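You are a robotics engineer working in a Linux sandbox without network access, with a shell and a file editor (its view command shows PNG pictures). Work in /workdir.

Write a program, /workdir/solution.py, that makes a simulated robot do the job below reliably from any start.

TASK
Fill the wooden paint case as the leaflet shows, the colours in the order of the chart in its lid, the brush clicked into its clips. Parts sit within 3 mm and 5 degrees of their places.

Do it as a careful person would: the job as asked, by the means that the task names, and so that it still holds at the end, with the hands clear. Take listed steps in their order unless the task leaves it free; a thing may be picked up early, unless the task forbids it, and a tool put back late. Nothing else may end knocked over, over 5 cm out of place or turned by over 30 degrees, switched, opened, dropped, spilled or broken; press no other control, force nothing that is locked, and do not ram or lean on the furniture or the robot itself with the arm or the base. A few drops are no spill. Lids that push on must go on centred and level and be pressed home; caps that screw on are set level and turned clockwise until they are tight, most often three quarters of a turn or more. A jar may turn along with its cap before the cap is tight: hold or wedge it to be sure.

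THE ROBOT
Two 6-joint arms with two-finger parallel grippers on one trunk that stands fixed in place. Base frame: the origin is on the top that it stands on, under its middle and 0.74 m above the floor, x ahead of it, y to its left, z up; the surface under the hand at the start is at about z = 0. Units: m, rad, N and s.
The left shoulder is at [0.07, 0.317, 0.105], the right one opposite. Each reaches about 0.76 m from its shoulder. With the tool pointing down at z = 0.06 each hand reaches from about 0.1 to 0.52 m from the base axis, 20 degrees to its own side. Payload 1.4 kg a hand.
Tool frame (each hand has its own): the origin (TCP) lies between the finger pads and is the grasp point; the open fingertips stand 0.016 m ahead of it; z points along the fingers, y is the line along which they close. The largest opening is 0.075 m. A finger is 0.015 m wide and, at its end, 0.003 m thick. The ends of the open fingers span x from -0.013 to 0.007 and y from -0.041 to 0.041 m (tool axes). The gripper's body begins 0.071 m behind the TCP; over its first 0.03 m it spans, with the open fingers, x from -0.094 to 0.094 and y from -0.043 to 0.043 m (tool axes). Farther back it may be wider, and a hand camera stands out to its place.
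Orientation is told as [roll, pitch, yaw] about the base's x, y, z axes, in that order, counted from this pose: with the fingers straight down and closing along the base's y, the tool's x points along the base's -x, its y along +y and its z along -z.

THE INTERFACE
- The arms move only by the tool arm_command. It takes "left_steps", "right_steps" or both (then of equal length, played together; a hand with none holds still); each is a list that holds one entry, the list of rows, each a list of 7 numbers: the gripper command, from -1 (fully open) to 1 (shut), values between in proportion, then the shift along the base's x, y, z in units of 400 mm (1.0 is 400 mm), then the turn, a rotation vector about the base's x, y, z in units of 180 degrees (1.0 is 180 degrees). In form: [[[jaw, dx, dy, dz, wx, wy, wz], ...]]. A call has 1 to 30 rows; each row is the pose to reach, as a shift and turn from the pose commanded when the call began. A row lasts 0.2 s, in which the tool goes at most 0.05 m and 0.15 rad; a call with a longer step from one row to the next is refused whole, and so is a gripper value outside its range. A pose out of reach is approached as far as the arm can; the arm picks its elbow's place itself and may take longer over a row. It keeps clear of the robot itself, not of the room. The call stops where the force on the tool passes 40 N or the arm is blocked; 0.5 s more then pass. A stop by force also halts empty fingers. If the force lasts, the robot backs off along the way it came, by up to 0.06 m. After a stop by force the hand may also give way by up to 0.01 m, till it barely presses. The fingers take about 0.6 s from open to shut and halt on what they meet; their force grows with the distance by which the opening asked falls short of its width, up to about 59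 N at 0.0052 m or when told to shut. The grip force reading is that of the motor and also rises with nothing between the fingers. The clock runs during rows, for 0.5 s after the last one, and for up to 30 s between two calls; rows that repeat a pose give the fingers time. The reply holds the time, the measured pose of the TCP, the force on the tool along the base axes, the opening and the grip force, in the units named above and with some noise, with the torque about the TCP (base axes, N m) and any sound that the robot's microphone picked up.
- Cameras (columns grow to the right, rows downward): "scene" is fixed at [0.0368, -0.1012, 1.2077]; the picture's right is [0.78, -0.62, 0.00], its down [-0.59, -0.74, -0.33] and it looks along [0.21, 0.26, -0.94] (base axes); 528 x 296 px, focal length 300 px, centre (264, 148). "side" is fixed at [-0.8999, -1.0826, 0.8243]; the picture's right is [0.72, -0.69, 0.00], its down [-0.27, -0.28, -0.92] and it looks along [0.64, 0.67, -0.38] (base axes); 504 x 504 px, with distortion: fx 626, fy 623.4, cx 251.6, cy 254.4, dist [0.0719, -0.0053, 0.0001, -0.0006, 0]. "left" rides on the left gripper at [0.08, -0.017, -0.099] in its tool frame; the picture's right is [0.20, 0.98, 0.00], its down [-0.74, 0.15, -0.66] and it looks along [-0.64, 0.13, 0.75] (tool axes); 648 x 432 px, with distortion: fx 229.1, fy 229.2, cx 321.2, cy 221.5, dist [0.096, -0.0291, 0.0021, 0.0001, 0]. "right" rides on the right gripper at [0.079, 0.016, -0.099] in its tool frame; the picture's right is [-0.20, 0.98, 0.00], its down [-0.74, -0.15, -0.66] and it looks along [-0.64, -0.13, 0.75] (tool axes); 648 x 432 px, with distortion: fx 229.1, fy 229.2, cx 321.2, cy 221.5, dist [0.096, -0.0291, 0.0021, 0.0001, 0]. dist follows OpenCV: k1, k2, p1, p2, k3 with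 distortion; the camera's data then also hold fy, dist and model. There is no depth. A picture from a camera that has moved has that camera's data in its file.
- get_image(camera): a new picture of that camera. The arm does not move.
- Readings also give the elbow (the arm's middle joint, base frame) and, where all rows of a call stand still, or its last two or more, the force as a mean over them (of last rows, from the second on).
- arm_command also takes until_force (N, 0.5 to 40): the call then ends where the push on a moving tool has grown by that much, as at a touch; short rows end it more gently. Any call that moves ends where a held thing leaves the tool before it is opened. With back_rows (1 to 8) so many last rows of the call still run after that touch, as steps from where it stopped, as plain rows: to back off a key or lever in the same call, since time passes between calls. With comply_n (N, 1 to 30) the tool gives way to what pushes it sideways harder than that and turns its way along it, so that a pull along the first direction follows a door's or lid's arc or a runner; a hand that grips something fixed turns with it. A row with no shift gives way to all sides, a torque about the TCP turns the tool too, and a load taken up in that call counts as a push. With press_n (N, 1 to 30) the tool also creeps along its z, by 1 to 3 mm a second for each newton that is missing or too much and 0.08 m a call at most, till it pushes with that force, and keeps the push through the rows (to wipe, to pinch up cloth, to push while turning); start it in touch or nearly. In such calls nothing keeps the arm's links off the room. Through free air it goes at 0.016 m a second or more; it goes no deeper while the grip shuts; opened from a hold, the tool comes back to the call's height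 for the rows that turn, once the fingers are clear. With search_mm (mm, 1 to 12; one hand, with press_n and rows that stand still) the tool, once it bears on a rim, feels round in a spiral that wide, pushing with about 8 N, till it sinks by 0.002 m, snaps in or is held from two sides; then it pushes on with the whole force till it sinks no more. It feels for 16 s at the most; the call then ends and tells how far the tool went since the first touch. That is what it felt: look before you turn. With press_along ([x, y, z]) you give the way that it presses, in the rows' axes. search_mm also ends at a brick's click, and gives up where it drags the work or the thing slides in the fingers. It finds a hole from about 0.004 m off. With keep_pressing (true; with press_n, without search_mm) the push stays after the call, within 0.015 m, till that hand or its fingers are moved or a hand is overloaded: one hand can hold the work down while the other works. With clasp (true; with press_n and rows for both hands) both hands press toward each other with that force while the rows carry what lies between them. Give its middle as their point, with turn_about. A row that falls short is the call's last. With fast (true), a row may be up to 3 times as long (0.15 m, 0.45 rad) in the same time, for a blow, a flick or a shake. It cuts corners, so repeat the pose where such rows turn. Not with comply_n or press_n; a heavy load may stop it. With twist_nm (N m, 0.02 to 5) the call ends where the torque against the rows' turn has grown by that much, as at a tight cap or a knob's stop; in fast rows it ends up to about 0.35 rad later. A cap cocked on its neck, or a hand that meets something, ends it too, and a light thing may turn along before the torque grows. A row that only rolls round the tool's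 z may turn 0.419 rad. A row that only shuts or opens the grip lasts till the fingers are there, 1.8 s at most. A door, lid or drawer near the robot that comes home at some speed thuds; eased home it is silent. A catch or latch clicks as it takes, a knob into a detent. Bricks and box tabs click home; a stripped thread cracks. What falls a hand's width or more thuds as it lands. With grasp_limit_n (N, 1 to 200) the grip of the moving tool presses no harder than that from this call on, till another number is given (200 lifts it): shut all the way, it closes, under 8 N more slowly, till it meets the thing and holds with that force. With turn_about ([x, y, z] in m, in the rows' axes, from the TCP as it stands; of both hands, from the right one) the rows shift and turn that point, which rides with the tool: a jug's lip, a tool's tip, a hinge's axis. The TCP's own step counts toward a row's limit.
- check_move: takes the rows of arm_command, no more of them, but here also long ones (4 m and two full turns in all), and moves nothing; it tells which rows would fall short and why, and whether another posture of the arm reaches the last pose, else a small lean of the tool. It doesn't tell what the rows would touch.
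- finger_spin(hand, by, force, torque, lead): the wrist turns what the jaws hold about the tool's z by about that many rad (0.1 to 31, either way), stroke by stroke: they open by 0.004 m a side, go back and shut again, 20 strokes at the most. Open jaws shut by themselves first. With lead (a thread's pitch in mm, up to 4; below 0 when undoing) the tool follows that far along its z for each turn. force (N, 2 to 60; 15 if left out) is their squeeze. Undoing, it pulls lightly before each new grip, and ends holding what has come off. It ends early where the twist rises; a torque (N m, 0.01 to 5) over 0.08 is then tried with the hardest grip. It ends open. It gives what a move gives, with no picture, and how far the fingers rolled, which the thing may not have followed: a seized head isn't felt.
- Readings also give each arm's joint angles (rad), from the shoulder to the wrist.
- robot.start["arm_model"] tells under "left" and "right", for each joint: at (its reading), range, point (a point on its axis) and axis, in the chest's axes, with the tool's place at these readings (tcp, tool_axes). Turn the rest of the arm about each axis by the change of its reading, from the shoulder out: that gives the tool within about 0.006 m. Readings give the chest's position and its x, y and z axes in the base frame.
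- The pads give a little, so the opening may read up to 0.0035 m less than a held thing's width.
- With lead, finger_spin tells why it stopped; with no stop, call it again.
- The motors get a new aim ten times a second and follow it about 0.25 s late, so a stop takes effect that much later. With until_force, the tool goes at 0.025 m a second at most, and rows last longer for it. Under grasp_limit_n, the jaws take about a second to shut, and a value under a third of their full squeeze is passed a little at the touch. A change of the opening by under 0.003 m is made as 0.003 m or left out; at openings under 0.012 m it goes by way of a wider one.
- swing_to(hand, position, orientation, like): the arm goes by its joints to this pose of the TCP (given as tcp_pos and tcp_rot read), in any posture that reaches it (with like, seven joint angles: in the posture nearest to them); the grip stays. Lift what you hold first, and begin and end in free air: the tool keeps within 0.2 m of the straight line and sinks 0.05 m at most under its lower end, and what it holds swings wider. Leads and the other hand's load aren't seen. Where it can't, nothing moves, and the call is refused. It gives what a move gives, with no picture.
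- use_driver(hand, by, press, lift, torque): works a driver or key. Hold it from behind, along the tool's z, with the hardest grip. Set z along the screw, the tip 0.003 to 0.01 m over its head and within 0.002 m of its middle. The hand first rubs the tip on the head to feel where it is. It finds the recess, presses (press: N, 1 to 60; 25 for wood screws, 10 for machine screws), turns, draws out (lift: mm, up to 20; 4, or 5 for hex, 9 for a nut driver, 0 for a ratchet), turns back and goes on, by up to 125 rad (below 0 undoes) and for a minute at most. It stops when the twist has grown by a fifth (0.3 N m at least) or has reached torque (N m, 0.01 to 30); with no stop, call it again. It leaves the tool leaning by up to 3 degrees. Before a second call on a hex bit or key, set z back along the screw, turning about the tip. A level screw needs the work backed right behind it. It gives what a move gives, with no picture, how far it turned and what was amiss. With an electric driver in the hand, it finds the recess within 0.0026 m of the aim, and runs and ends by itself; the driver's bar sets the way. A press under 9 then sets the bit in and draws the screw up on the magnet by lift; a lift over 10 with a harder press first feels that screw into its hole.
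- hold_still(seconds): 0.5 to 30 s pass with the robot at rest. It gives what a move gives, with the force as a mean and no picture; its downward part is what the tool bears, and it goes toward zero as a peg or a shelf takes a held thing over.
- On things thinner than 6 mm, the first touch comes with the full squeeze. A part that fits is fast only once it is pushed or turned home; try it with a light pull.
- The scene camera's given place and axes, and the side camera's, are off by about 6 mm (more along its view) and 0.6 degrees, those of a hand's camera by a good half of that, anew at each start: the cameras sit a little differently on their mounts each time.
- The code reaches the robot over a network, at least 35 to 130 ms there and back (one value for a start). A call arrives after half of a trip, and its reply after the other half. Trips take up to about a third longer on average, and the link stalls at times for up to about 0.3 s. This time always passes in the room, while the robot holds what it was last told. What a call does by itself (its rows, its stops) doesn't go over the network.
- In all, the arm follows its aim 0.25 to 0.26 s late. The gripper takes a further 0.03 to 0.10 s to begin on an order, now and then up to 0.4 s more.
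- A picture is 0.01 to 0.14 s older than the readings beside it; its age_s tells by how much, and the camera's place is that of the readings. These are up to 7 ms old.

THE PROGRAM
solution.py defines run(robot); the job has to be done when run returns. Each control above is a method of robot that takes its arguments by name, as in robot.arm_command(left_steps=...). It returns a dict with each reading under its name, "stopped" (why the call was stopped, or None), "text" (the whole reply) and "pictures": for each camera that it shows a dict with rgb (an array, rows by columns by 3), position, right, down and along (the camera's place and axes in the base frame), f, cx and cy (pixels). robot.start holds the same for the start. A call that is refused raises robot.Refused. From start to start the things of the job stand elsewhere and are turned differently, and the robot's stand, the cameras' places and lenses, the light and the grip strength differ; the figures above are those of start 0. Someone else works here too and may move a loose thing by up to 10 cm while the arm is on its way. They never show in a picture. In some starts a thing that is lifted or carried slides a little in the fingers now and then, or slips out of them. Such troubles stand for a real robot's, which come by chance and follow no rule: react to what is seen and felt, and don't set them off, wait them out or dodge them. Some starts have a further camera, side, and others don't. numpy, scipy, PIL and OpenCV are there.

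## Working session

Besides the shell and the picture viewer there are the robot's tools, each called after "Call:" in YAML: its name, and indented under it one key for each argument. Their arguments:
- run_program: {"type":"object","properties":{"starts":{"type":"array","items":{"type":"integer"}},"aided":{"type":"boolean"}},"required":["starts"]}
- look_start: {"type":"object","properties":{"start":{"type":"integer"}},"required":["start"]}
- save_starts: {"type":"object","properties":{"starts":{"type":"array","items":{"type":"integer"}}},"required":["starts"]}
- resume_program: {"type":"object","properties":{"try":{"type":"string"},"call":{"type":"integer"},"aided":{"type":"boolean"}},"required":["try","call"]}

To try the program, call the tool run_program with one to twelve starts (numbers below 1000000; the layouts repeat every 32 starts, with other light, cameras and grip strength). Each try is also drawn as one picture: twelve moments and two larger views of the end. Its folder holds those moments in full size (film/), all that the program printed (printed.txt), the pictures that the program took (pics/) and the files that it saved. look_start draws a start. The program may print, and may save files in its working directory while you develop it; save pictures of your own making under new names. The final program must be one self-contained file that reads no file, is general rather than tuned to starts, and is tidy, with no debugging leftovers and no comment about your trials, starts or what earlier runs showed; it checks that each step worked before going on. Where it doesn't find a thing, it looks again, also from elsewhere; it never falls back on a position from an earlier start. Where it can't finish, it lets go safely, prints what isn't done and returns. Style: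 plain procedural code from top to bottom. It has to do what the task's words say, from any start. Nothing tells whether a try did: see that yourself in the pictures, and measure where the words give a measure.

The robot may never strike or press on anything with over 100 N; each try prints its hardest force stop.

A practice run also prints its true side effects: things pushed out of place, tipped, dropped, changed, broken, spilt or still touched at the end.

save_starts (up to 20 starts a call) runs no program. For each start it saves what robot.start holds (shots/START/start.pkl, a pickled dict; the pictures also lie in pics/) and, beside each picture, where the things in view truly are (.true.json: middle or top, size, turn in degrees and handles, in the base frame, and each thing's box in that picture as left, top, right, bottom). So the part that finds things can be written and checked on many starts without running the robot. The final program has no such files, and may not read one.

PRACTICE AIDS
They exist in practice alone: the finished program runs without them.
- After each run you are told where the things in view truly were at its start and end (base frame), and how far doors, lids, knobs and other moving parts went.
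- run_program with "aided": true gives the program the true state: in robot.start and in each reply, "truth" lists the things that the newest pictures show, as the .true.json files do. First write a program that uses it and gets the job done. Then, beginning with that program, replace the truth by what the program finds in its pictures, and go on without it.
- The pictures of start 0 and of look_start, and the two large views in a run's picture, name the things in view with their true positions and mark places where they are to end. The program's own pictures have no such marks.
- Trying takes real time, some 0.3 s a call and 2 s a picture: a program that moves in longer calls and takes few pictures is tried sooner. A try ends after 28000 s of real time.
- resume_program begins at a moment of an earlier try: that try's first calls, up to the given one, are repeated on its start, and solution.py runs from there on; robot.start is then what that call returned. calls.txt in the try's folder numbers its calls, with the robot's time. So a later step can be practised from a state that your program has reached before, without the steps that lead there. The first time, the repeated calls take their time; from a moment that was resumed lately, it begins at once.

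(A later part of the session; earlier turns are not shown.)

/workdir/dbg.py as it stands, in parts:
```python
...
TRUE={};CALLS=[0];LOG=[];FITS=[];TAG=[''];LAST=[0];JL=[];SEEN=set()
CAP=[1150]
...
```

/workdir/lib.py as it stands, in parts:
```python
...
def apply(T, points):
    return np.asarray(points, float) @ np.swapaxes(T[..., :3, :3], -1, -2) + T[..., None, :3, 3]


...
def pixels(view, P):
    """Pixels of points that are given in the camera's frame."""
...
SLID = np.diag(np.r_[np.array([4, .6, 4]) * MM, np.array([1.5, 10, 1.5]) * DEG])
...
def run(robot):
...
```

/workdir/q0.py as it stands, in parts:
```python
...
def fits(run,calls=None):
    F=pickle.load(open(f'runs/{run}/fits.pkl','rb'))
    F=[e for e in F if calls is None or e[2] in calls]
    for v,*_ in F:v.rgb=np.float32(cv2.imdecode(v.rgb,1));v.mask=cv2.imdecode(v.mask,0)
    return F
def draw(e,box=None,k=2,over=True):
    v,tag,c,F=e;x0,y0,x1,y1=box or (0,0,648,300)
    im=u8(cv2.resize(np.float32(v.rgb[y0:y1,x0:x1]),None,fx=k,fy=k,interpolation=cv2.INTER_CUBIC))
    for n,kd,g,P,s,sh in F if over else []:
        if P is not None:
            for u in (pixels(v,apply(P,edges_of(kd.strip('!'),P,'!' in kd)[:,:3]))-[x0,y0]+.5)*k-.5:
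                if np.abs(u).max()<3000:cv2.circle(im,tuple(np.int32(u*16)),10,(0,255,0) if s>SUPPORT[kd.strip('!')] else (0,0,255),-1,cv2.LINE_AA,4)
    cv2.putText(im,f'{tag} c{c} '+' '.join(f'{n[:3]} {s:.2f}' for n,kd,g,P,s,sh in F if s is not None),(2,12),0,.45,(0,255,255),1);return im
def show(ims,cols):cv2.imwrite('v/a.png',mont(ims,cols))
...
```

Call:
run_program:
  starts: [19,4,22,0,1,2,3,5,6,9,13,7]
  aided: true

```text
start 19: the program ran to its end; ended at 3600 s after 1251 calls; force stops 0; side effects: none; picture: runs/019_start19/film.png
truly, at the start (base frame, m): wooden paint case middle [0.534, 0.04, 0.013], turned -87.0 degrees; white pan insert middle [0.52, -0.289, 0.016], turned -68.0 degrees; yellow paint pan middle [0.295, 0.265, 0.008], turned -92.0 degrees; orange paint pan middle [0.369, -0.241, 0.008], turned 0.0 degrees; red paint pan middle [0.27, -0.247, 0.008], turned -149.0 degrees; pink paint pan middle [0.285, 0.044, 0.008], turned -71.0 degrees; purple paint pan middle [0.313, -0.093, 0.008], turned -110.0 degrees; blue paint pan middle [0.399, 0.063, 0.008], turned 104.0 degrees; teal paint pan middle [0.131, 0.051, 0.008], turned 88.0 degrees; green paint pan middle [0.187, -0.052, 0.008], turned -33.0 degrees; gold paint pan middle [0.182, 0.513, 0.008], turned -27.0 degrees; beige paint pan middle [0.289, 0.415, 0.008], turned 5.0 degrees; brown paint pan middle [0.377, -0.069, 0.008], turned -140.0 degrees; grey paint pan middle [0.369, 0.46, 0.008], turned 162.0 degrees; black paint pan middle [0.331, 0.168, 0.008], turned -73.0 degrees; white paint pan middle [0.239, 0.15, 0.008], turned -178.0 degrees
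truly, at the end (base frame, m): wooden paint case middle [0.534, 0.04, 0.013], turned -87.0 degrees; white pan insert middle [0.531, 0.073, 0.023], turned -87.0 degrees; yellow paint pan middle [0.565, 0.165, 0.018], turned -87.0 degrees; orange paint pan middle [0.566, 0.135, 0.018], turned 93.0 degrees; red paint pan middle [0.567, 0.105, 0.018], turned -87.0 degrees; pink paint pan middle [0.57, 0.075, 0.018], turned 93.0 degrees; purple paint pan middle [0.313, -0.093, 0.008], turned -110.0 degrees; blue paint pan middle [0.399, 0.063, 0.008], turned 104.0 degrees; teal paint pan middle [0.131, 0.051, 0.008], turned 88.0 degrees; green paint pan middle [0.515, 0.158, 0.028], turned -139.0 degrees; gold paint pan middle [0.474, 0.131, 0.029], turned -90.0 degrees; beige paint pan middle [0.289, 0.415, 0.008], turned 5.0 degrees; brown paint pan middle [0.377, -0.069, 0.008], turned -140.0 degrees; grey paint pan middle [0.369, 0.46, 0.008], turned 162.0 degrees; black paint pan middle [0.331, 0.168, 0.008], turned -73.0 degrees; white paint pan middle [0.239, 0.15, 0.008], turned -178.0 degrees

start 4: the program ran to its end; ended at 3377 s after 1251 calls; force stops 0; side effects: none; picture: runs/019_start4/film.png
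truly, at the start (base frame, m): wooden paint case middle [0.404, -0.006, 0.013], turned -171.0 degrees; white pan insert middle [0.575, -0.363, 0.016], turned -89.0 degrees; yellow paint pan middle [0.406, 0.155, 0.008], turned -95.0 degrees; orange paint pan middle [0.259, -0.447, 0.008], turned 81.0 degrees; red paint pan middle [0.272, -0.539, 0.008], turned -4.0 degrees; pink paint pan middle [0.079, 0.167, 0.008], turned -120.0 degrees; purple paint pan middle [0.285, -0.241, 0.008], turned -63.0 degrees; blue paint pan middle [0.49, 0.376, 0.008], turned -179.0 degrees; teal paint pan middle [0.325, 0.302, 0.008], turned -26.0 degrees; green paint pan middle [0.206, -0.34, 0.008], turned 107.0 degrees; gold paint pan middle [0.37, 0.375, 0.008], turned -146.0 degrees; beige paint pan middle [0.207, 0.085, 0.008], turned 146.0 degrees; brown paint pan middle [0.338, -0.179, 0.008], turned -78.0 degrees; grey paint pan middle [0.269, 0.355, 0.008], turned -134.0 degrees; black paint pan middle [0.377, 0.228, 0.008], turned -159.0 degrees; white paint pan middle [0.428, -0.491, 0.008], turned -13.0 degrees
truly, at the end (base frame, m): wooden paint case middle [0.404, -0.006, 0.013], turned -171.0 degrees; white pan insert middle [0.435, -0.002, 0.023], turned -171.0 degrees; yellow paint pan middle [0.53, -0.026, 0.018], turned -172.0 degrees; orange paint pan middle [0.5, -0.031, 0.018], turned 9.0 degrees; red paint pan middle [0.471, -0.035, 0.018], turned 9.0 degrees; pink paint pan middle [0.441, -0.04, 0.018], turned -171.0 degrees; purple paint pan middle [0.285, -0.241, 0.008], turned -63.0 degrees; blue paint pan middle [0.49, 0.376, 0.008], turned -179.0 degrees; teal paint pan middle [0.325, 0.302, 0.008], turned -26.0 degrees; green paint pan middle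 [0.484, 0.044, 0.026], turned -172.0 degrees; gold paint pan middle [0.517, 0.04, 0.026], turned 99.0 degrees; beige paint pan middle [0.207, 0.085, 0.008], turned 146.0 degrees; brown paint pan middle [0.338, -0.179, 0.008], turned -78.0 degrees; grey paint pan middle [0.269, 0.355, 0.008], turned -134.0 degrees; black paint pan middle [0.381, 0.228, 0.008], turned -167.0 degrees; white paint pan middle [0.428, -0.491, 0.008], turned -13.0 degrees

start 22: the program ran to its end; ended at 3497 s after 1251 calls; force stops 0; side effects: none; picture: runs/019_start22/film.png
truly, at the start (base frame, m): wooden paint case middle [0.32, 0.05, 0.013], turned -90.0 degrees; white pan insert middle [0.581, -0.256, 0.016], turned 133.0 degrees; yellow paint pan middle [0.132, 0.171, 0.008], turned -73.0 degrees; orange paint pan middle [0.501, -0.082, 0.008], turned 107.0 degrees; red paint pan middle [0.102, -0.158, 0.008], turned -21.0 degrees; pink paint pan middle [0.533, 0.027, 0.008], turned 27.0 degrees; purple paint pan middle [0.2, -0.309, 0.008], turned -150.0 degrees; blue paint pan middle [0.237, 0.46, 0.008], turned 43.0 degrees; teal paint pan middle [0.387, 0.475, 0.008], turned 89.0 degrees; green paint pan middle [0.388, -0.185, 0.008], turned -95.0 degrees; gold paint pan middle [0.184, 0.101, 0.008], turned 150.0 degrees; beige paint pan middle [0.359, 0.371, 0.008], turned 138.0 degrees; brown paint pan middle [0.281, -0.445, 0.008], turned -118.0 degrees; grey paint pan middle [0.19, 0.317, 0.008], turned -102.0 degrees; black paint pan middle [0.212, 0.236, 0.008], turned 125.0 degrees; white paint pan middle [0.321, -0.181, 0.008], turned 48.0 degrees
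truly, at the end (base frame, m): wooden paint case middle [0.32, 0.05, 0.013], turned -90.0 degrees; white pan insert middle [0.32, 0.083, 0.023], turned 90.0 degrees; yellow paint pan middle [0.357, 0.173, 0.018], turned 90.0 degrees; orange paint pan middle [0.358, 0.143, 0.018], turned 90.0 degrees; red paint pan middle [0.358, 0.113, 0.018], turned 90.0 degrees; pink paint pan middle [0.358, 0.082, 0.018], turned 90.0 degrees; purple paint pan middle [0.2, -0.309, 0.008], turned -150.0 degrees; blue paint pan middle [0.237, 0.46, 0.008], turned 43.0 degrees; teal paint pan middle [0.387, 0.475, 0.008], turned 89.0 degrees; green paint pan middle [0.263, 0.175, 0.028], turned -113.0 degrees; gold paint pan middle [0.293, 0.148, 0.028], turned -155.0 degrees; beige paint pan middle [0.359, 0.371, 0.008], turned 138.0 degrees; brown paint pan middle [0.281, -0.445, 0.008], turned -118.0 degrees; grey paint pan middle [0.19, 0.317, 0.008], turned -102.0 degrees; black paint pan middle [0.212, 0.236, 0.008], turned 126.0 degrees; white paint pan middle [0.321, -0.181, 0.008], turned 48.0 degrees

start 0: the program ran to its end; ended at 1674 s after 795 calls; force stops 0; side effects: none; picture: runs/019_start0/film.png
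truly, at the start (base frame, m): wooden paint case middle [0.296, 0.166, 0.013], turned -89.0 degrees; white pan insert middle [0.547, -0.148, 0.016], turned 124.0 degrees; yellow paint pan middle [0.432, 0.56, 0.008], turned -72.0 degrees; red paint pan middle [0.372, -0.198, 0.008], turned -81.0 degrees; pink paint pan middle [0.15, 0.353, 0.008], turned 165.0 degrees; purple paint pan middle [0.322, -0.031, 0.008], turned 8.0 degrees; blue paint pan middle [0.301, 0.666, 0.008], turned 27.0 degrees; teal paint pan middle [0.096, 0.49, 0.008], turned 62.0 degrees; green paint pan middle [0.359, -0.131, 0.008], turned -131.0 degrees; gold paint pan middle [0.207, 0.429, 0.008], turned 95.0 degrees; beige paint pan middle [0.275, 0.539, 0.008], turned -37.0 degrees; brown paint pan middle [0.142, 0.057, 0.008], turned -37.0 degrees; grey paint pan middle [0.108, 0.147, 0.008], turned 81.0 degrees; black paint pan middle [0.42, 0.205, 0.008], turned 103.0 degrees; white paint pan middle [0.271, -0.133, 0.008], turned 155.0 degrees; water dipper middle [0.367, 0.379, 0.017], turned 37.0 degrees
truly, at the end (base frame, m): wooden paint case middle [0.263, 0.166, 0.013], turned -87.0 degrees; white pan insert middle [0.262, 0.198, 0.023], turned 93.0 degrees; yellow paint pan middle [0.295, 0.29, 0.018], turned 93.0 degrees; orange paint pan middle [0.297, 0.26, 0.018], turned 93.0 degrees; red paint pan middle [0.298, 0.23, 0.018], turned -87.0 degrees; pink paint pan middle [0.3, 0.2, 0.018], turned 93.0 degrees; purple paint pan middle [0.302, 0.17, 0.018], turned 93.0 degrees; blue paint pan middle [0.303, 0.14, 0.018], turned -87.0 degrees; teal paint pan middle [0.305, 0.11, 0.018], turned -87.0 degrees; green paint pan middle [0.219, 0.286, 0.018], turned -87.0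 degrees; gold paint pan middle [0.221, 0.256, 0.018], turned -87.0 degrees; beige paint pan middle [0.222, 0.226, 0.018], turned 93.0 degrees; brown paint pan middle [0.224, 0.196, 0.018], turned -87.0 degrees; grey paint pan middle [0.226, 0.166, 0.018], turned 93.0 degrees; black paint pan middle [0.228, 0.137, 0.018], turned -87.0 degrees; white paint pan middle [0.229, 0.107, 0.018], turned -87.0 degrees

start 1: the program ran to its end; ended at 1269 s after 639 calls; force stops 0; side effects: pc brush is still touched; picture: runs/019_start1/film.png
truly, at the start (base frame, m): wooden paint case middle [0.412, 0.201, 0.013], turned -27.0 degrees; white pan insert middle [0.472, -0.126, 0.016], turned 71.0 degrees; yellow paint pan middle [0.436, 0.62, 0.008], turned 52.0 degrees; orange paint pan middle [0.127, 0.014, 0.008], turned -30.0 degrees; red paint pan middle [0.121, -0.117, 0.008], turned -124.0 degrees; pink paint pan middle [0.122, 0.403, 0.008], turned 94.0 degrees; purple paint pan middle [0.106, 0.149, 0.008], turned -89.0 degrees; blue paint pan middle [0.205, 0.368, 0.008], turned -111.0 degrees; teal paint pan middle [0.187, 0.546, 0.008], turned 24.0 degrees; green paint pan middle [0.195, 0.054, 0.008], turned 132.0 degrees; gold paint pan middle [0.379, 0.423, 0.008], turned 74.0 degrees; beige paint pan middle [0.145, 0.314, 0.008], turned -118.0 degrees; brown paint pan middle [0.199, 0.216, 0.008], turned -179.0 degrees; grey paint pan middle [0.217, 0.669, 0.008], turned -113.0 degrees; black paint pan middle [0.275, 0.624, 0.008], turned -94.0 degrees; white paint pan middle [0.172, 0.136, 0.008], turned -53.0 degrees
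truly, at the end (base frame, m): wooden paint case middle [0.412, 0.201, 0.013], turned -27.0 degrees; white pan insert middle [0.383, 0.215, 0.023], turned 153.0 degrees; yellow paint pan middle [0.321, 0.289, 0.018], turned -27.0 degrees; orange paint pan middle [0.348, 0.276, 0.018], turned -27.0 degrees; red paint pan middle [0.374, 0.263, 0.018], turned -27.0 degrees; pink paint pan middle [0.401, 0.249, 0.018], turned -27.0 degrees; purple paint pan middle [0.428, 0.235, 0.018], turned -27.0 degrees; blue paint pan middle [0.455, 0.222, 0.018], turned 153.0 degrees; teal paint pan middle [0.481, 0.208, 0.018], turned 153.0 degrees; green paint pan middle [0.286, 0.222, 0.018], turned 153.0 degrees; gold paint pan middle [0.313, 0.208, 0.018], turned -27.0 degrees; beige paint pan middle [0.34, 0.195, 0.018], turned -26.0 degrees; brown paint pan middle [0.366, 0.181, 0.018], turned 152.0 degrees; grey paint pan middle [0.393, 0.168, 0.018], turned 153.0 degrees; black paint pan middle [0.42, 0.153, 0.018], turned 153.0 degrees; white paint pan middle [0.447, 0.14, 0.018], turned -27.0 degrees

start 2: the program ran to its end; ended at 1496 s after 748 calls; force stops 0; side effects: none; picture: runs/019_start2/film.png
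truly, at the start (base frame, m): wooden paint case middle [0.255, -0.033, 0.013], turned 159.0 degrees; white pan insert middle [0.671, -0.177, 0.016], turned -85.0 degrees; yellow paint pan middle [0.14, 0.127, 0.008], turned -4.0 degrees; orange paint pan middle [0.156, -0.275, 0.008], turned 108.0 degrees; red paint pan middle [0.382, -0.217, 0.008], turned -5.0 degrees; pink paint pan middle [0.226, 0.332, 0.008], turned -108.0 degrees; purple paint pan middle [0.33, -0.314, 0.008], turned 97.0 degrees; blue paint pan middle [0.365, 0.204, 0.008], turned -155.0 degrees; teal paint pan middle [0.263, 0.541, 0.008], turned 33.0 degrees; green paint pan middle [0.229, -0.259, 0.008], turned 79.0 degrees; gold paint pan middle [0.202, 0.423, 0.008], turned 156.0 degrees; beige paint pan middle [0.193, 0.145, 0.008], turned 135.0 degrees; brown paint pan middle [0.428, -0.335, 0.008], turned -126.0 degrees; grey paint pan middle [0.49, 0.481, 0.008], turned -154.0 degrees; black paint pan middle [0.271, 0.187, 0.008], turned -177.0 degrees; white paint pan middle [0.463, -0.407, 0.008], turned 142.0 degrees
truly, at the end (base frame, m): wooden paint case middle [0.255, -0.033, 0.013], turned 159.0 degrees; white pan insert middle [0.286, -0.045, 0.023], turned -21.0 degrees; yellow paint pan middle [0.356, -0.113, 0.018], turned -21.0 degrees; orange paint pan middle [0.328, -0.101, 0.018], turned -21.0 degrees; red paint pan middle [0.3, -0.09, 0.018], turned -21.0 degrees; pink paint pan middle [0.272, -0.08, 0.018], turned 159.0 degrees; purple paint pan middle [0.244, -0.069, 0.018], turned -21.0 degrees; blue paint pan middle [0.216, -0.058, 0.018], turned 159.0 degrees; teal paint pan middle [0.188, -0.048, 0.018], turned -21.0 degrees; green paint pan middle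 [0.384, -0.041, 0.018], turned 159.0 degrees; gold paint pan middle [0.356, -0.031, 0.018], turned -22.0 degrees; beige paint pan middle [0.328, -0.02, 0.018], turned 159.0 degrees; brown paint pan middle [0.299, -0.009, 0.018], turned 159.0 degrees; grey paint pan middle [0.271, 0.002, 0.018], turned 159.0 degrees; black paint pan middle [0.244, 0.012, 0.018], turned 159.0 degrees; white paint pan middle [0.216, 0.023, 0.018], turned -21.0 degrees

start 3: the program ran to its end; ended at 1772 s after 834 calls; force stops 0; side effects: none; picture: runs/019_start3/film.png
truly, at the start (base frame, m): wooden paint case middle [0.338, 0.022, 0.013], turned -95.0 degrees; white pan insert middle [0.602, -0.072, 0.016], turned 39.0 degrees; yellow paint pan middle [0.295, 0.511, 0.008], turned 68.0 degrees; orange paint pan middle [0.128, -0.15, 0.008], turned 93.0 degrees; red paint pan middle [0.445, -0.166, 0.008], turned -180.0 degrees; pink paint pan middle [0.285, 0.363, 0.008], turned 80.0 degrees; purple paint pan middle [0.406, -0.33, 0.008], turned -178.0 degrees; blue paint pan middle [0.271, 0.45, 0.008], turned -136.0 degrees; teal paint pan middle [0.479, 0.125, 0.008], turned -131.0 degrees; green paint pan middle [0.171, -0.081, 0.008], turned 97.0 degrees; gold paint pan middle [0.354, 0.502, 0.008], turned 179.0 degrees; beige paint pan middle [0.43, 0.448, 0.008], turned -146.0 degrees; brown paint pan middle [0.123, -0.209, 0.008], turned -83.0 degrees; grey paint pan middle [0.143, 0.097, 0.008], turned -128.0 degrees; black paint pan middle [0.23, 0.218, 0.008], turned -30.0 degrees; white paint pan middle [0.226, -0.347, 0.008], turned -120.0 degrees
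truly, at the end (base frame, m): wooden paint case middle [0.303, 0.028, 0.013], turned -93.0 degrees; white pan insert middle [0.305, 0.06, 0.023], turned 87.0 degrees; yellow paint pan middle [0.347, 0.148, 0.018], turned 87.0 degrees; orange paint pan middle [0.346, 0.118, 0.018], turned 87.0 degrees; red paint pan middle [0.344, 0.088, 0.018], turned 87.0 degrees; pink paint pan middle [0.342, 0.058, 0.018], turned -93.0 degrees; purple paint pan middle [0.341, 0.028, 0.018], turned -93.0 degrees; blue paint pan middle [0.339, -0.002, 0.018], turned 87.0 degrees; teal paint pan middle [0.338, -0.032, 0.018], turned 87.0 degrees; green paint pan middle [0.272, 0.152, 0.018], turned 87.0 degrees; gold paint pan middle [0.27, 0.122, 0.018], turned 87.0 degrees; beige paint pan middle [0.268, 0.092, 0.018], turned 87.0 degrees; brown paint pan middle [0.267, 0.063, 0.018], turned -93.0 degrees; grey paint pan middle [0.265, 0.032, 0.018], turned -93.0 degrees; black paint pan middle [0.263, 0.003, 0.018], turned -93.0 degrees; white paint pan middle [0.262, -0.028, 0.018], turned -93.0 degrees

start 5: the program ran to its end; ended at 1766 s after 633 calls; force stops 0; side effects: none; picture: runs/019_start5/film.png
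truly, at the start (base frame, m): wooden paint case middle [0.332, -0.082, 0.013], turned -80.0 degrees; white pan insert middle [0.548, -0.404, 0.016], turned 130.0 degrees; yellow paint pan middle [0.41, 0.113, 0.008], turned -62.0 degrees; orange paint pan middle [0.273, -0.379, 0.008], turned -88.0 degrees; red paint pan middle [0.327, -0.406, 0.008], turned -107.0 degrees; pink paint pan middle [0.161, -0.037, 0.008], turned 165.0 degrees; purple paint pan middle [0.119, -0.155, 0.008], turned 72.0 degrees; blue paint pan middle [0.395, 0.199, 0.008], turned 150.0 degrees; green paint pan middle [0.184, -0.498, 0.008], turned -146.0 degrees; gold paint pan middle [0.258, 0.209, 0.008], turned 147.0 degrees; beige paint pan middle [0.089, 0.011, 0.008], turned -77.0 degrees; brown paint pan middle [0.122, -0.218, 0.008], turned 165.0 degrees; grey paint pan middle [0.504, 0.042, 0.008], turned -61.0 degrees; black paint pan middle [0.316, 0.285, 0.008], turned 103.0 degrees; white paint pan middle [0.529, -0.201, 0.008], turned 175.0 degrees; water dipper middle [0.093, 0.119, 0.017], turned -95.0 degrees
truly, at the end (base frame, m): wooden paint case middle [0.332, -0.082, 0.013], turned -80.0 degrees; white pan insert middle [0.326, -0.05, 0.023], turned 100.0 degrees; yellow paint pan middle [0.349, 0.045, 0.018], turned -80.0 degrees; orange paint pan middle [0.354, 0.015, 0.018], turned 100.0 degrees; red paint pan middle [0.358, -0.014, 0.018], turned 100.0 degrees; pink paint pan middle [0.364, -0.044, 0.018], turned 100.0 degrees; purple paint pan middle [0.369, -0.073, 0.018], turned 100.0 degrees; blue paint pan middle [0.374, -0.103, 0.018], turned 100.0 degrees; teal paint pan middle [0.379, -0.133, 0.018], turned -80.0 degrees; green paint pan middle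 [0.274, 0.033, 0.018], turned 100.0 degrees; gold paint pan middle [0.279, 0.003, 0.018], turned 100.0 degrees; beige paint pan middle [0.284, -0.027, 0.018], turned 100.0 degrees; brown paint pan middle [0.122, -0.218, 0.008], turned 165.0 degrees; grey paint pan middle [0.294, -0.086, 0.018], turned -80.0 degrees; black paint pan middle [0.299, -0.115, 0.018], turned 100.0 degrees; white paint pan middle [0.304, -0.145, 0.018], turned 100.0 degrees

start 6: the program ran to its end; ended at 1211 s after 622 calls; force stops 0; side effects: none; picture: runs/019_start6/film.png
truly, at the start (base frame, m): wooden paint case middle [0.316, -0.119, 0.013], turned -95.0 degrees; white pan insert middle [0.619, -0.439, 0.016], turned 111.0 degrees; yellow paint pan middle [0.162, 0.181, 0.008], turned 62.0 degrees; orange paint pan middle [0.304, -0.455, 0.008], turned -22.0 degrees; red paint pan middle [0.111, -0.463, 0.008], turned 113.0 degrees; pink paint pan middle [0.571, -0.09, 0.008], turned -120.0 degrees; purple paint pan middle [0.318, -0.551, 0.008], turned 47.0 degrees; blue paint pan middle [0.453, 0.039, 0.008], turned -92.0 degrees; teal paint pan middle [0.292, 0.086, 0.008], turned -22.0 degrees; green paint pan middle [0.241, -0.5, 0.008], turned 102.0 degrees; gold paint pan middle [0.229, 0.109, 0.008], turned -168.0 degrees; beige paint pan middle [0.299, 0.226, 0.008], turned -14.0 degrees; brown paint pan middle [0.261, -0.326, 0.008], turned -122.0 degrees; grey paint pan middle [0.306, 0.147, 0.008], turned -90.0 degrees; black paint pan middle [0.39, 0.261, 0.008], turned 8.0 degrees; white paint pan middle [0.154, -0.231, 0.008], turned 131.0 degrees
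truly, at the end (base frame, m): wooden paint case middle [0.316, -0.119, 0.013], turned -95.0 degrees; white pan insert middle [0.318, -0.088, 0.023], turned 86.0 degrees; yellow paint pan middle [0.363, -0.001, 0.018], turned -94.0 degrees; orange paint pan middle [0.361, -0.031, 0.018], turned 85.0 degrees; red paint pan middle [0.359, -0.061, 0.018], turned -95.0 degrees; pink paint pan middle [0.357, -0.091, 0.018], turned -94.0 degrees; purple paint pan middle [0.354, -0.12, 0.018], turned -94.0 degrees; blue paint pan middle [0.352, -0.151, 0.018], turned 86.0 degrees; teal paint pan middle [0.349, -0.18, 0.018], turned 86.0 degrees; green paint pan middle [0.287, 0.005, 0.018], turned -94.0 degrees; gold paint pan middle [0.285, -0.025, 0.018], turned 85.0 degrees; beige paint pan middle [0.283, -0.055, 0.018], turned -95.0 degrees; brown paint pan middle [0.28, -0.085, 0.018], turned 86.0 degrees; grey paint pan middle [0.278, -0.115, 0.018], turned -94.0 degrees; black paint pan middle [0.276, -0.145, 0.018], turned -94.0 degrees; white paint pan middle [0.274, -0.172, 0.021], turned -94.0 degrees

start 9: the program ran to its end; ended at 1723 s after 934 calls; force stops 0; side effects: none; picture: runs/019_start9/film.png
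truly, at the start (base frame, m): wooden paint case middle [0.338, -0.011, 0.013], turned -108.0 degrees; white pan insert middle [0.506, -0.334, 0.016], turned 16.0 degrees; yellow paint pan middle [0.128, 0.216, 0.008], turned -12.0 degrees; orange paint pan middle [0.593, -0.141, 0.008], turned -94.0 degrees; red paint pan middle [0.256, -0.233, 0.008], turned -131.0 degrees; pink paint pan middle [0.384, 0.189, 0.008], turned 14.0 degrees; purple paint pan middle [0.349, -0.513, 0.008], turned 169.0 degrees; blue paint pan middle [0.136, 0.04, 0.008], turned 142.0 degrees; teal paint pan middle [0.286, 0.331, 0.008], turned -90.0 degrees; green paint pan middle [0.178, -0.288, 0.008], turned 1.0 degrees; gold paint pan middle [0.228, 0.288, 0.008], turned -6.0 degrees; beige paint pan middle [0.509, 0.029, 0.008], turned -9.0 degrees; brown paint pan middle [0.285, -0.319, 0.008], turned 174.0 degrees; grey paint pan middle [0.345, 0.272, 0.008], turned -62.0 degrees; black paint pan middle [0.368, 0.34, 0.008], turned -165.0 degrees; white paint pan middle [0.188, -0.222, 0.008], turned 76.0 degrees
truly, at the end (base frame, m): wooden paint case middle [0.308, -0.021, 0.013], turned -105.0 degrees; white pan insert middle [0.316, 0.01, 0.023], turned -105.0 degrees; yellow paint pan middle [0.376, 0.087, 0.018], turned 75.0 degrees; orange paint pan middle [0.368, 0.058, 0.018], turned -105.0 degrees; red paint pan middle [0.36, 0.029, 0.018], turned -105.0 degrees; pink paint pan middle [0.353, 0.0, 0.018], turned -105.0 degrees; purple paint pan middle [0.345, -0.029, 0.018], turned -105.0 degrees; blue paint pan middle [0.337, -0.058, 0.018], turned -105.0 degrees; teal paint pan middle [0.329, -0.087, 0.018], turned -105.0 degrees; green paint pan middle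 [0.303, 0.107, 0.018], turned 75.0 degrees; gold paint pan middle [0.295, 0.078, 0.018], turned 75.0 degrees; beige paint pan middle [0.287, 0.049, 0.018], turned -106.0 degrees; brown paint pan middle [0.279, 0.02, 0.018], turned -105.0 degrees; grey paint pan middle [0.272, -0.008, 0.018], turned -106.0 degrees; black paint pan middle [0.264, -0.038, 0.018], turned 74.0 degrees; white paint pan middle [0.256, -0.067, 0.018], turned 75.0 degrees

start 13: the program ran to its end; ended at 2595 s after 1151 calls; force stops 0; side effects: pc white is still touched; picture: runs/019_start13/film.png
truly, at the start (base frame, m): wooden paint case middle [0.557, -0.015, 0.013], turned 13.0 degrees; white pan insert middle [0.605, -0.267, 0.016], turned 151.0 degrees; yellow paint pan middle [0.326, 0.466, 0.008], turned -177.0 degrees; orange paint pan middle [0.296, -0.195, 0.008], turned 92.0 degrees; red paint pan middle [0.183, -0.226, 0.008], turned 166.0 degrees; pink paint pan middle [0.444, 0.41, 0.008], turned 57.0 degrees; purple paint pan middle [0.339, -0.102, 0.008], turned 159.0 degrees; blue paint pan middle [0.249, 0.052, 0.008], turned 7.0 degrees; teal paint pan middle [0.346, 0.272, 0.008], turned 123.0 degrees; green paint pan middle [0.244, -0.278, 0.008], turned -34.0 degrees; gold paint pan middle [0.118, 0.046, 0.008], turned 173.0 degrees; beige paint pan middle [0.204, 0.242, 0.008], turned -95.0 degrees; brown paint pan middle [0.231, -0.02, 0.008], turned 27.0 degrees; grey paint pan middle [0.341, 0.406, 0.008], turned -116.0 degrees; black paint pan middle [0.256, 0.34, 0.008], turned -148.0 degrees; white paint pan middle [0.432, -0.385, 0.008], turned 178.0 degrees
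truly, at the end (base frame, m): wooden paint case middle [0.536, -0.055, 0.013], turned 13.0 degrees; white pan insert middle [0.504, -0.064, 0.023], turned -167.0 degrees; yellow paint pan middle [0.409, -0.048, 0.018], turned -167.0 degrees; orange paint pan middle [0.438, -0.041, 0.018], turned 13.0 degrees; red paint pan middle [0.467, -0.034, 0.018], turned 13.0 degrees; pink paint pan middle [0.496, -0.027, 0.018], turned -167.0 degrees; purple paint pan middle [0.525, -0.02, 0.018], turned -167.0 degrees; blue paint pan middle [0.557, -0.012, 0.021], turned 13.0 degrees; teal paint pan middle [0.416, -0.311, 0.008], turned 1.0 degrees; green paint pan middle [0.426, -0.122, 0.018], turned 13.0 degrees; gold paint pan middle [0.455, -0.115, 0.018], turned -167.0 degrees; beige paint pan middle [0.485, -0.108, 0.018], turned -167.0 degrees; brown paint pan middle [0.514, -0.101, 0.018], turned 13.0 degrees; grey paint pan middle [0.543, -0.093, 0.018], turned 13.0 degrees; black paint pan middle [0.571, -0.087, 0.018], turned 13.0 degrees; white paint pan middle [0.341, -0.17, 0.244], turned -112.0 degrees

start 7: the program ran to its end; ended at 1551 s after 711 calls; force stops 0; side effects: none; picture: runs/019_start7/film.png
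truly, at the start (base frame, m): wooden paint case middle [0.318, 0.152, 0.013], turned -90.0 degrees; white pan insert middle [0.601, -0.099, 0.016], turned 142.0 degrees; yellow paint pan middle [0.239, 0.514, 0.008], turned 127.0 degrees; orange paint pan middle [0.181, -0.039, 0.008], turned 2.0 degrees; red paint pan middle [0.432, -0.03, 0.008], turned -179.0 degrees; pink paint pan middle [0.273, 0.36, 0.008], turned 47.0 degrees; purple paint pan middle [0.295, -0.051, 0.008], turned 115.0 degrees; blue paint pan middle [0.521, 0.168, 0.008], turned 108.0 degrees; teal paint pan middle [0.58, 0.217, 0.008], turned -40.0 degrees; green paint pan middle [0.371, -0.316, 0.008], turned 120.0 degrees; gold paint pan middle [0.164, 0.4, 0.008], turned -6.0 degrees; beige paint pan middle [0.401, 0.43, 0.008], turned 96.0 degrees; brown paint pan middle [0.198, -0.211, 0.008], turned 125.0 degrees; grey paint pan middle [0.404, 0.618, 0.008], turned -173.0 degrees; black paint pan middle [0.455, 0.223, 0.008], turned 75.0 degrees; white paint pan middle [0.165, 0.146, 0.008], turned -2.0 degrees
truly, at the end (base frame, m): wooden paint case middle [0.285, 0.154, 0.013], turned -87.0 degrees; white pan insert middle [0.283, 0.187, 0.023], turned 93.0 degrees; yellow paint pan middle [0.315, 0.279, 0.018], turned -87.0 degrees; orange paint pan middle [0.317, 0.249, 0.018], turned 93.0 degrees; red paint pan middle [0.319, 0.219, 0.018], turned 93.0 degrees; pink paint pan middle [0.32, 0.189, 0.018], turned -87.0 degrees; purple paint pan middle [0.322, 0.159, 0.018], turned 93.0 degrees; blue paint pan middle [0.323, 0.129, 0.018], turned 93.0 degrees; teal paint pan middle [0.325, 0.099, 0.018], turned -87.0 degrees; green paint pan middle [0.24, 0.275, 0.018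], turned -87.0 degrees; gold paint pan middle [0.241, 0.245, 0.018], turned -87.0 degrees; beige paint pan middle [0.243, 0.215, 0.018], turned -87.0 degrees; brown paint pan middle [0.244, 0.185, 0.018], turned 93.0 degrees; grey paint pan middle [0.246, 0.155, 0.018], turned 93.0 degrees; black paint pan middle [0.248, 0.125, 0.018], turned -87.0 degrees; white paint pan middle [0.249, 0.095, 0.018], turned 93.0 degrees
```

```bash
cd /workdir
cat > dig.sh <<'E'
#!/bin/bash
# ./dig.sh RUN starts... : the unusual lines of the logs
r=$1; shift
for s in "$@"; do f=runs/${r}_start$s/log.txt; echo "== $s: $(grep -c ' IN ' $f) ins, $(grep -c MISSED $f) missed, $(grep -c SLID\  $f) slid, $(grep -c 'via spot' $f) via; $(tail -1 $f)"
grep -E "PRINT|!!|LOST|SLIDE|slid |CRASH|CAP|NO WAY|CLICK|FALLEN|seat [a-z ]+ False|missing \['" $f | grep -v "heard: snap" | sed -E 's/^ +//; s/ TRUE.*//' | cut -c1-${W:-110} | head -${N:-14}; done
E
chmod +x dig.sh; ./dig.sh 019 0 1 2 3 5 6 7 9
```

```text
== 0: 23 ins, 3 missed, 9 slid, 3 via; DONE 19 []
NO WAY IN
!! 195 None ["left hand out of reach, approached as far as the arm can: row 1 (row 1: the arm would meet the r
PRINT 195 the left arm fell short
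c244 seat pink False 0.83/1.00 [-0.2 0.3 -0.1 -0.0 -0.1] 0.98/1.00 [-4.5 -0.0 1.3 -1.0 11.6]
NO WAY IN
c395 seat green False 0.83/1.00 [-0.3 -0.0 0.1 -0.2 0.1] 0.95/1.00 [-4.5 -0.8 1.9 -2.2 11.9]
SLIDE 539 [-0.0 -42.0 -0.0 0.0 0.0 -0.0] []
slid [0.7 8.5 0.1 0.3 0.2 2.6]
NO WAY IN
c784 CLICK True
PRINT 795 The case is filled.
== 1: 18 ins, 0 missed, 1 slid, 1 via; DONE 15 ['red', 'brown', 'white', 'brush']
LOST red (0.1, 1.0)
PRINT 131 the red has been moved
NO WAY IN
c566 CLICK False
c590 CLICK False
c618 CLICK False
NO WAY IN
PRINT 620 there is nowhere to set the brush down
NO WAY IN
PRINT 620 there is nowhere to set the brush down
NO WAY IN
PRINT 620 there is nowhere to set the brush down
NO WAY IN
PRINT 620 there is nowhere to set the brush down
== 2: 20 ins, 2 missed, 9 slid, 6 via; DONE 19 []
LOST pink (0.0, 1.0)
PRINT 209 the pink has been moved
NO WAY IN
NO WAY IN
LOST white (0.61, 0.57)
c573 FALLEN white 0.63 ('[342.1 225.9 12.0]', 'up', '[-1.0 0.0 0.0]') last [340.3 222.3 0.0] true [0.351, 0.23
white call 573 ('left', 3.1, 'w', 36, 'lean', 32, 'FALLEN', 'via spot') 2.8s
LOST white (1.0, 0.5)
c600 FALLEN white 0.72 ('[397.0 485.4 0.0]', 'up', '[0.0 0.0 1.0]') last [399.4 488.2 0.0] true [0.398, 0.49, 
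c734 CLICK True
PRINT 748 The case is filled.
== 3: 22 ins, 4 missed, 14 slid, 3 via; DONE 19 []
NO WAY IN
SLIDE 289 [-0.0 -42.0 0.0 0.0 0.0 -0.0] []
slid [-1.6 5.8 0.7 0.2 0.1 2.6]
NO WAY IN
LOST white (0.3, 0.56)
c534 FALLEN white 0.62 ('[266.9 -491.9 16.0]', 'up', '[-0.0 0.0 -1.0]') last [267.3 -491.8 0.0] true [0.261, -
white call 534 ('right', 13.3, 'w', 36, 'lean', -48, 'FALLEN', 'via spot') 2.7s
LOST white (1.0, 0.5)
c558 FALLEN white 0.67 ('[194.1 -488.8 12.0]', 'up', '[-1.0 0.0 0.0]') last [190.5 -496.2 0.0] true [0.184, -0
white call 558 ('right', 3.0, 'w', 36, 'lean', 32, 'FALLEN', 'via spot') 2.6s
LOST white (0.94, 0.47)
c582 FALLEN white 0.54 ('[431.1 -381.2 16.0]', 'up', '[-0.0 0.0 -1.0]') last [435.3 -383.8 0.0] true [0.427, -
c588 FALLEN white 0.63 ('[431.6 -379.7 0.0]', 'up', '[0.0 0.0 1.0]') last [435.3 -383.8 0.0] true [0.427, -0.3
NO WAY IN
== 5: 18 ins, 1 missed, 5 slid, 2 via; DONE 18 ['brown']
LOST yellow (0.18, 1.0)
LOST yellow (0.18, 1.0)
PRINT 79 the yellow is not where it was
PRINT 386 the brown cannot be gripped
PRINT 387 the brown cannot be gripped
PRINT 388 the brown cannot be gripped
PRINT 389 the brown cannot be gripped
PRINT 390 the brown cannot be gripped
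PRINT 391 the brown cannot be gripped
PRINT 392 the brown cannot be gripped
PRINT 393 the brown cannot be gripped
c586 CLICK True
PRINT 598 the brown cannot be gripped
PRINT 599 the brown cannot be gripped
== 6: 18 ins, 0 missed, 3 slid, 1 via; DONE 19 []
c609 CLICK True
PRINT 622 The case is filled.
== 7: 18 ins, 0 missed, 4 slid, 1 via; DONE 19 []
LOST purple (0.07, 1.0)
LOST purple (0.07, 1.0)
PRINT 205 the purple is not where it was
SLIDE 426 [0.0 -42.0 0.1 -0.0 -0.0 -0.0] []
slid [-2.2 8.5 0.0 -0.0 -0.3 3.1]
NO WAY IN
c528 seat white False 0.65/1.00 [0.5 -0.1 -0.1 -0.1 0.2] 0.78/1.00 [-2.2 -2.1 5.2 -5.5 17.0]
LOST white (0.38, 1.0)
PRINT 533 the white is not where it was
c538 seat white False 0.56/1.00 [0.1 -0.2 -0.2 -0.5 0.6] 0.56/1.00 [-0.3 -0.5 -0.5 -2.4 1.7]
c540 seat white False 0.56/1.00 [0.1 -0.1 -0.1 -0.4 0.3] 0.56/1.00 [-0.2 -0.4 -0.4 -2.0 1.0]
c543 seat white False 0.57/1.00 [0.1 -0.1 -0.1 -0.1 0.1] 0.57/1.00 [-0.0 0.1 -0.1 0.7 0.4]
c545 seat white False 0.56/1.00 [0.2 -0.2 -0.3 -0.6 0.6] 0.56/1.00 [-0.1 -0.6 -0.4 -2.0 1.3]
c547 seat white False 0.56/1.00 [0.5 -0.3 0.1 -0.4 -0.2] 0.56/1.00 [0.7 -0.4 -0.0 -0.7 -1.4]
== 9: 25 ins, 7 missed, 5 slid, 1 via; DONE 19 []
NO WAY IN
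SLIDE 466 [21.0 -36.4 0.1 0.0 0.0 0.0] []
slid [-1.5 8.6 -0.1 0.2 -0.2 3.1]
NO WAY IN
!! 759 stopped in row 5 (right hand): the held thing left the tool; the comma ['stopped in row 5 (right hand):
PRINT 759 the right arm stopped in row 5 (right hand): the held thing left the tool; the commanded pose is now
LOST first dipper (0.72, 1.0)
c767 FALLEN first dipper 0.54 ('[115.2 109.8 34.0]', 'up', '[-0.0 0.0 -1.0]') last [120.7 109.3 33.7]  1.5s
c771 FALLEN first dipper 0.56 ('[114.7 110.0 0.0]', 'up', '[0.0 0.0 1.0]') last [120.7 109.3 33.7]  2.1s
c775 FALLEN first dipper 0.58 ('[114.8 110.0 0.0]', 'up', '[0.0 0.0 1.0]') last [120.7 109.3 33.7]  3.0s
PRINT 775 the first dipper cannot be found
c917 CLICK True
PRINT 934 The case is filled.
```

View /workdir/runs/019_start0/film.png

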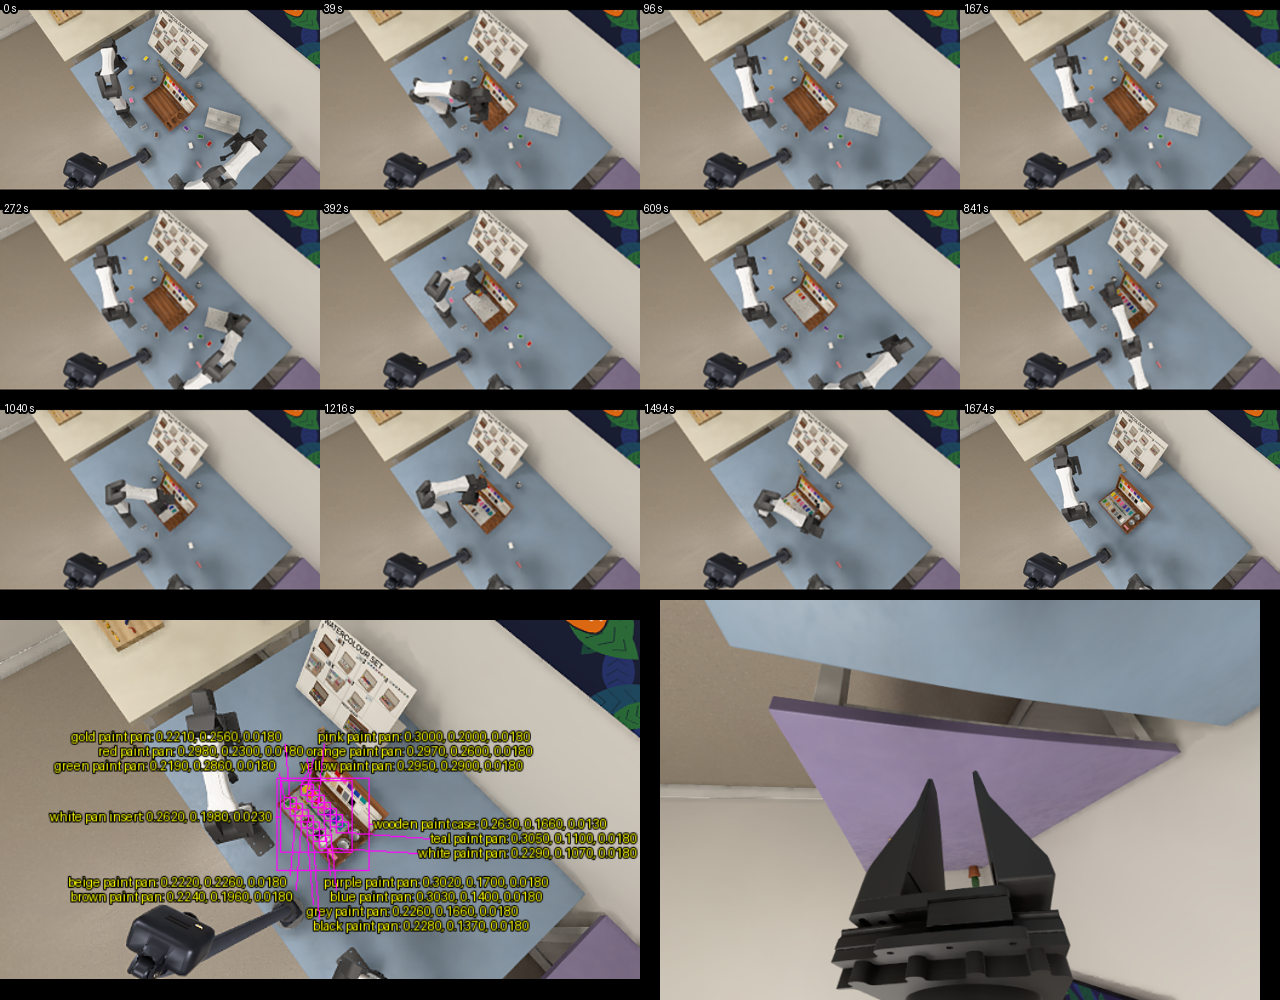

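```bash
cd /workdir; cat > s13.py <<'E'
from s5 import *
ims=[]
for s in (0,2,3,5,6,7,9,1):
    F=fits(f'019_start{s}');F=[e for e in F[-3:]]
    e=max(F,key=lambda e:len(e[3]));im=draw(e,(0,0,648,330),.72,False);cv2.putText(im,str(s),(5,40),0,.8,(0,0,255),2);ims.append(im)
show(ims,4)
E
python3 s13.py; cp v/a.png v/b.png
```

```text
(no output)
```

View /workdir/v/b.png

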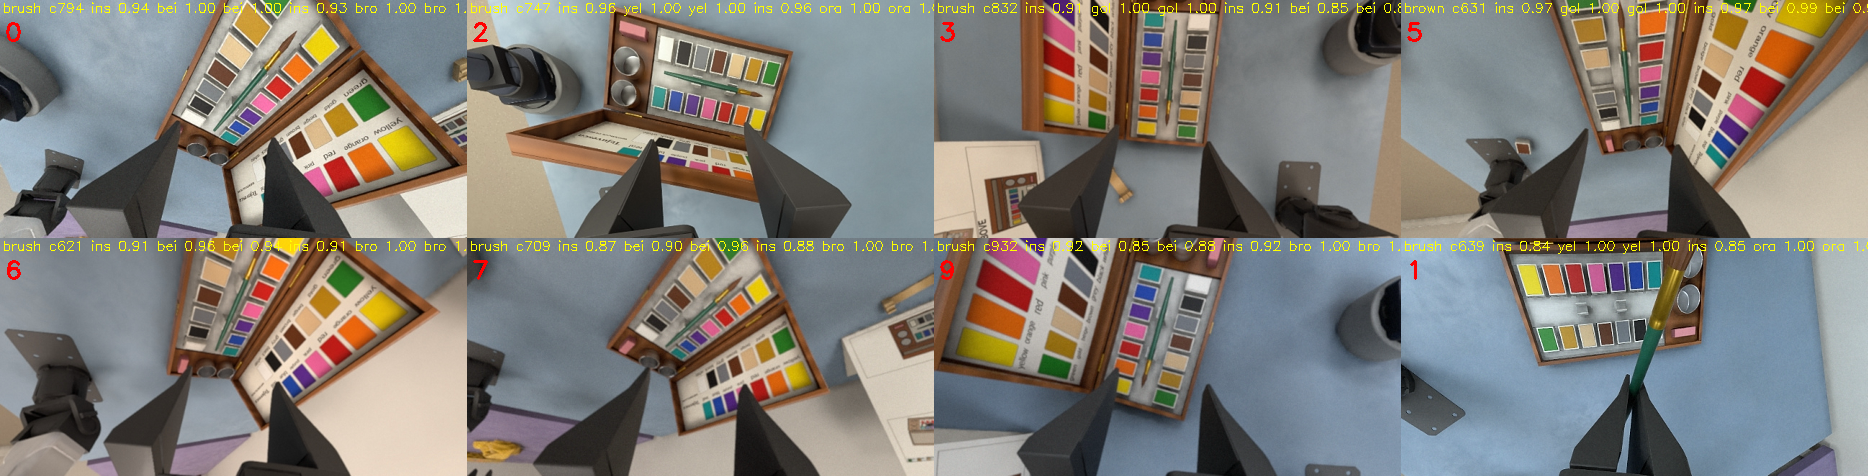

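```bash
cd /workdir; grep -h -E "seat (pink|green) False" runs/019_start0/log.txt | cut -c1-150; grep -E -A22 "^white call" runs/019_start6/log.txt | cut -c1-150; grep "seat white" runs/019_start6/log.txt | tail -1; cat > s14.py <<'E'
from s5 import *
def zoom(run,c,name,k=4,half=(60,45),over=True,which=-1):
    e=[e for e in fits(run,(c,)) if any(x[0]==name for x in e[3])][-1];F=[x for x in e[3] if x[0]==name];P=F[which][3] if F[which][3] is not None else F[which][2]
    u=np.int32(np.clip(pixels(e[0],apply(P,[[0,0,.01]]))[0],half,np.array([648,432])-half))
    return draw((e[0],run[9:]+name,c,[F[which]]),(u[0]-half[0],u[1]-half[1],u[0]+half[0],u[1]+half[1]),k,over)
if __name__=='__main__':
    L=open('runs/019_start6/log.txt').read();cs=[int(x) for x in re.findall(r'c(\d+) seat white',L)]+[int(x) for x in re.findall(r'c(\d+) IN white',L)]
    show([zoom('019_start0',244,'pink',over=False),zoom('019_start0',244,'pink'),zoom('019_start0',395,'green',over=False),zoom('019_start0',395,'green')]+[zoom('019_start6',cs[0],'white',over=False),zoom('019_start6',cs[0],'white'),zoom('019_start7',528,'white',over=False),zoom('019_start7',528,'white')],4)
E
python3 s14.py
```

```text
   c244 seat pink False 0.83/1.00 [-0.2 0.3 -0.1 -0.0 -0.1] 0.98/1.00 [-4.5 -0.0 1.3 -1.0 11.6] TRUE [0.3 -76.0 -1.5]
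   c395 seat green False 0.83/1.00 [-0.3 -0.0 0.1 -0.2 0.1] 0.95/1.00 [-4.5 -0.8 1.9 -2.2 11.9] TRUE [180.0 77.0 -1.5]
white call 470 ('right', 5.7, 'w', 36, 'lean', 32, '', '') 0.2s
   c474 loc white (0.56, 1.0) [1.1 1.0 0.2 -0.0 -0.0 -0.3] 
   c476 loc white (0.6, 1.0) [0.1 0.4 0.1 -0.0 -0.0 0.1] 
   c480 load [0.46, 0.59] SLID [-5.0 -0.2 4.5 0.0 19.7 0.2] w35.2 F [0.3 0.0 -0.6]
   c483 load [0.49, 0.47]  [-0.0 0.3 0.7 -0.1 0.9 -0.1] w35.2 F [-1.2 -1.6 0.0]
   c483 loc insert (0.95, 0.42) [0.6 -0.8 -0.8 0.2 0.1 0.1] rel [-0.1 -2.9 34.8 -8.5 -1.1 -0.3]
   c486 load [0.49, 0.49]  [0.2 0.3 0.8 -0.2 0.3 -0.0] w35.2 F [-0.5 -0.5 -0.6]
   c486 loc insert (0.94, 0.39) [-0.2 0.3 0.1 -0.0 0.1 -0.1] rel [-0.3 -4.3 10.8 -8.1 0.4 -0.2]
   c491 load [0.51, 0.49]  [0.3 0.2 0.8 -0.1 0.2 -0.0] w35.2 F [0.0 -0.2 1.0]
   c491 loc insert (0.92, 0.4) [0.4 -0.0 0.1 0.0 0.0 0.0] rel [-1.4 -3.1 11.0 -7.9 -0.1 0.1]
   c493 load [0.49, 0.51]  [0.2 0.2 0.9 -0.2 0.3 0.0] w35.2 F [-0.8 -0.2 0.3]
   c493 loc insert (0.94, 0.39) [-0.4 0.2 0.1 -0.0 0.0 0.0] rel [-0.7 -4.5 11.4 -8.3 -0.3 0.2]
   c495 load [0.49, 0.47]  [0.2 0.2 0.8 -0.1 0.2 -0.0] w35.2 F [-0.1 0.7 -0.3]
   c495 loc insert (0.93, 0.39) [0.6 0.5 0.4 0.0 0.0 -0.0] rel [-1.1 -4.0 11.4 -8.0 -0.2 -0.1]
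   pecks ['[0.8 -1.8 -0.9]', '[-0.8 -0.5 -2.4]']
   c499 load [0.59, 0.63]  [0.6 0.0 0.5 0.1 -0.0 -0.1] w35.2 F [-0.8 -0.3 0.6]
   c499 loc insert (0.97, 0.34) [-0.2 1.2 -0.6 0.0 0.1 0.1] rel [0.2 -0.6 1.7 0.8 0.1 -0.2]
   c499 IN white [0.6 1.7 0.8] ok
   c503 loc insert (0.93, 0.45) [-0.9 -0.9 -0.2 0.1 0.1 0.3] 
   c503 seat white True 0.46/1.00 [-0.5 0.1 0.3 0.1 -0.6] 0.56/1.00 [-3.9 -0.6 1.9 -3.0 11.3] TRUE [-176.9 76.0 1.5]
first dipper call 503 ('right', 2.4, 'w', 40, 'lean', -32, '', '') 1.0s
   c505 loc first dipper (0.88, 1.0) [-0.3 1.3 0.8 0.1 -0.4 -0.0] 
   c507 loc first dipper (0.81, 1.0) [-0.4 0.2 -0.3 -0.0 -0.1 -0.0] 
   c621 seat white True 0.47/1.00 [-1.1 0.3 0.5 -1.0 0.1] 0.56/1.00 [-5.0 0.8 1.3 -1.4 15.9] TRUE [-176.9 76.0 1.5]
```

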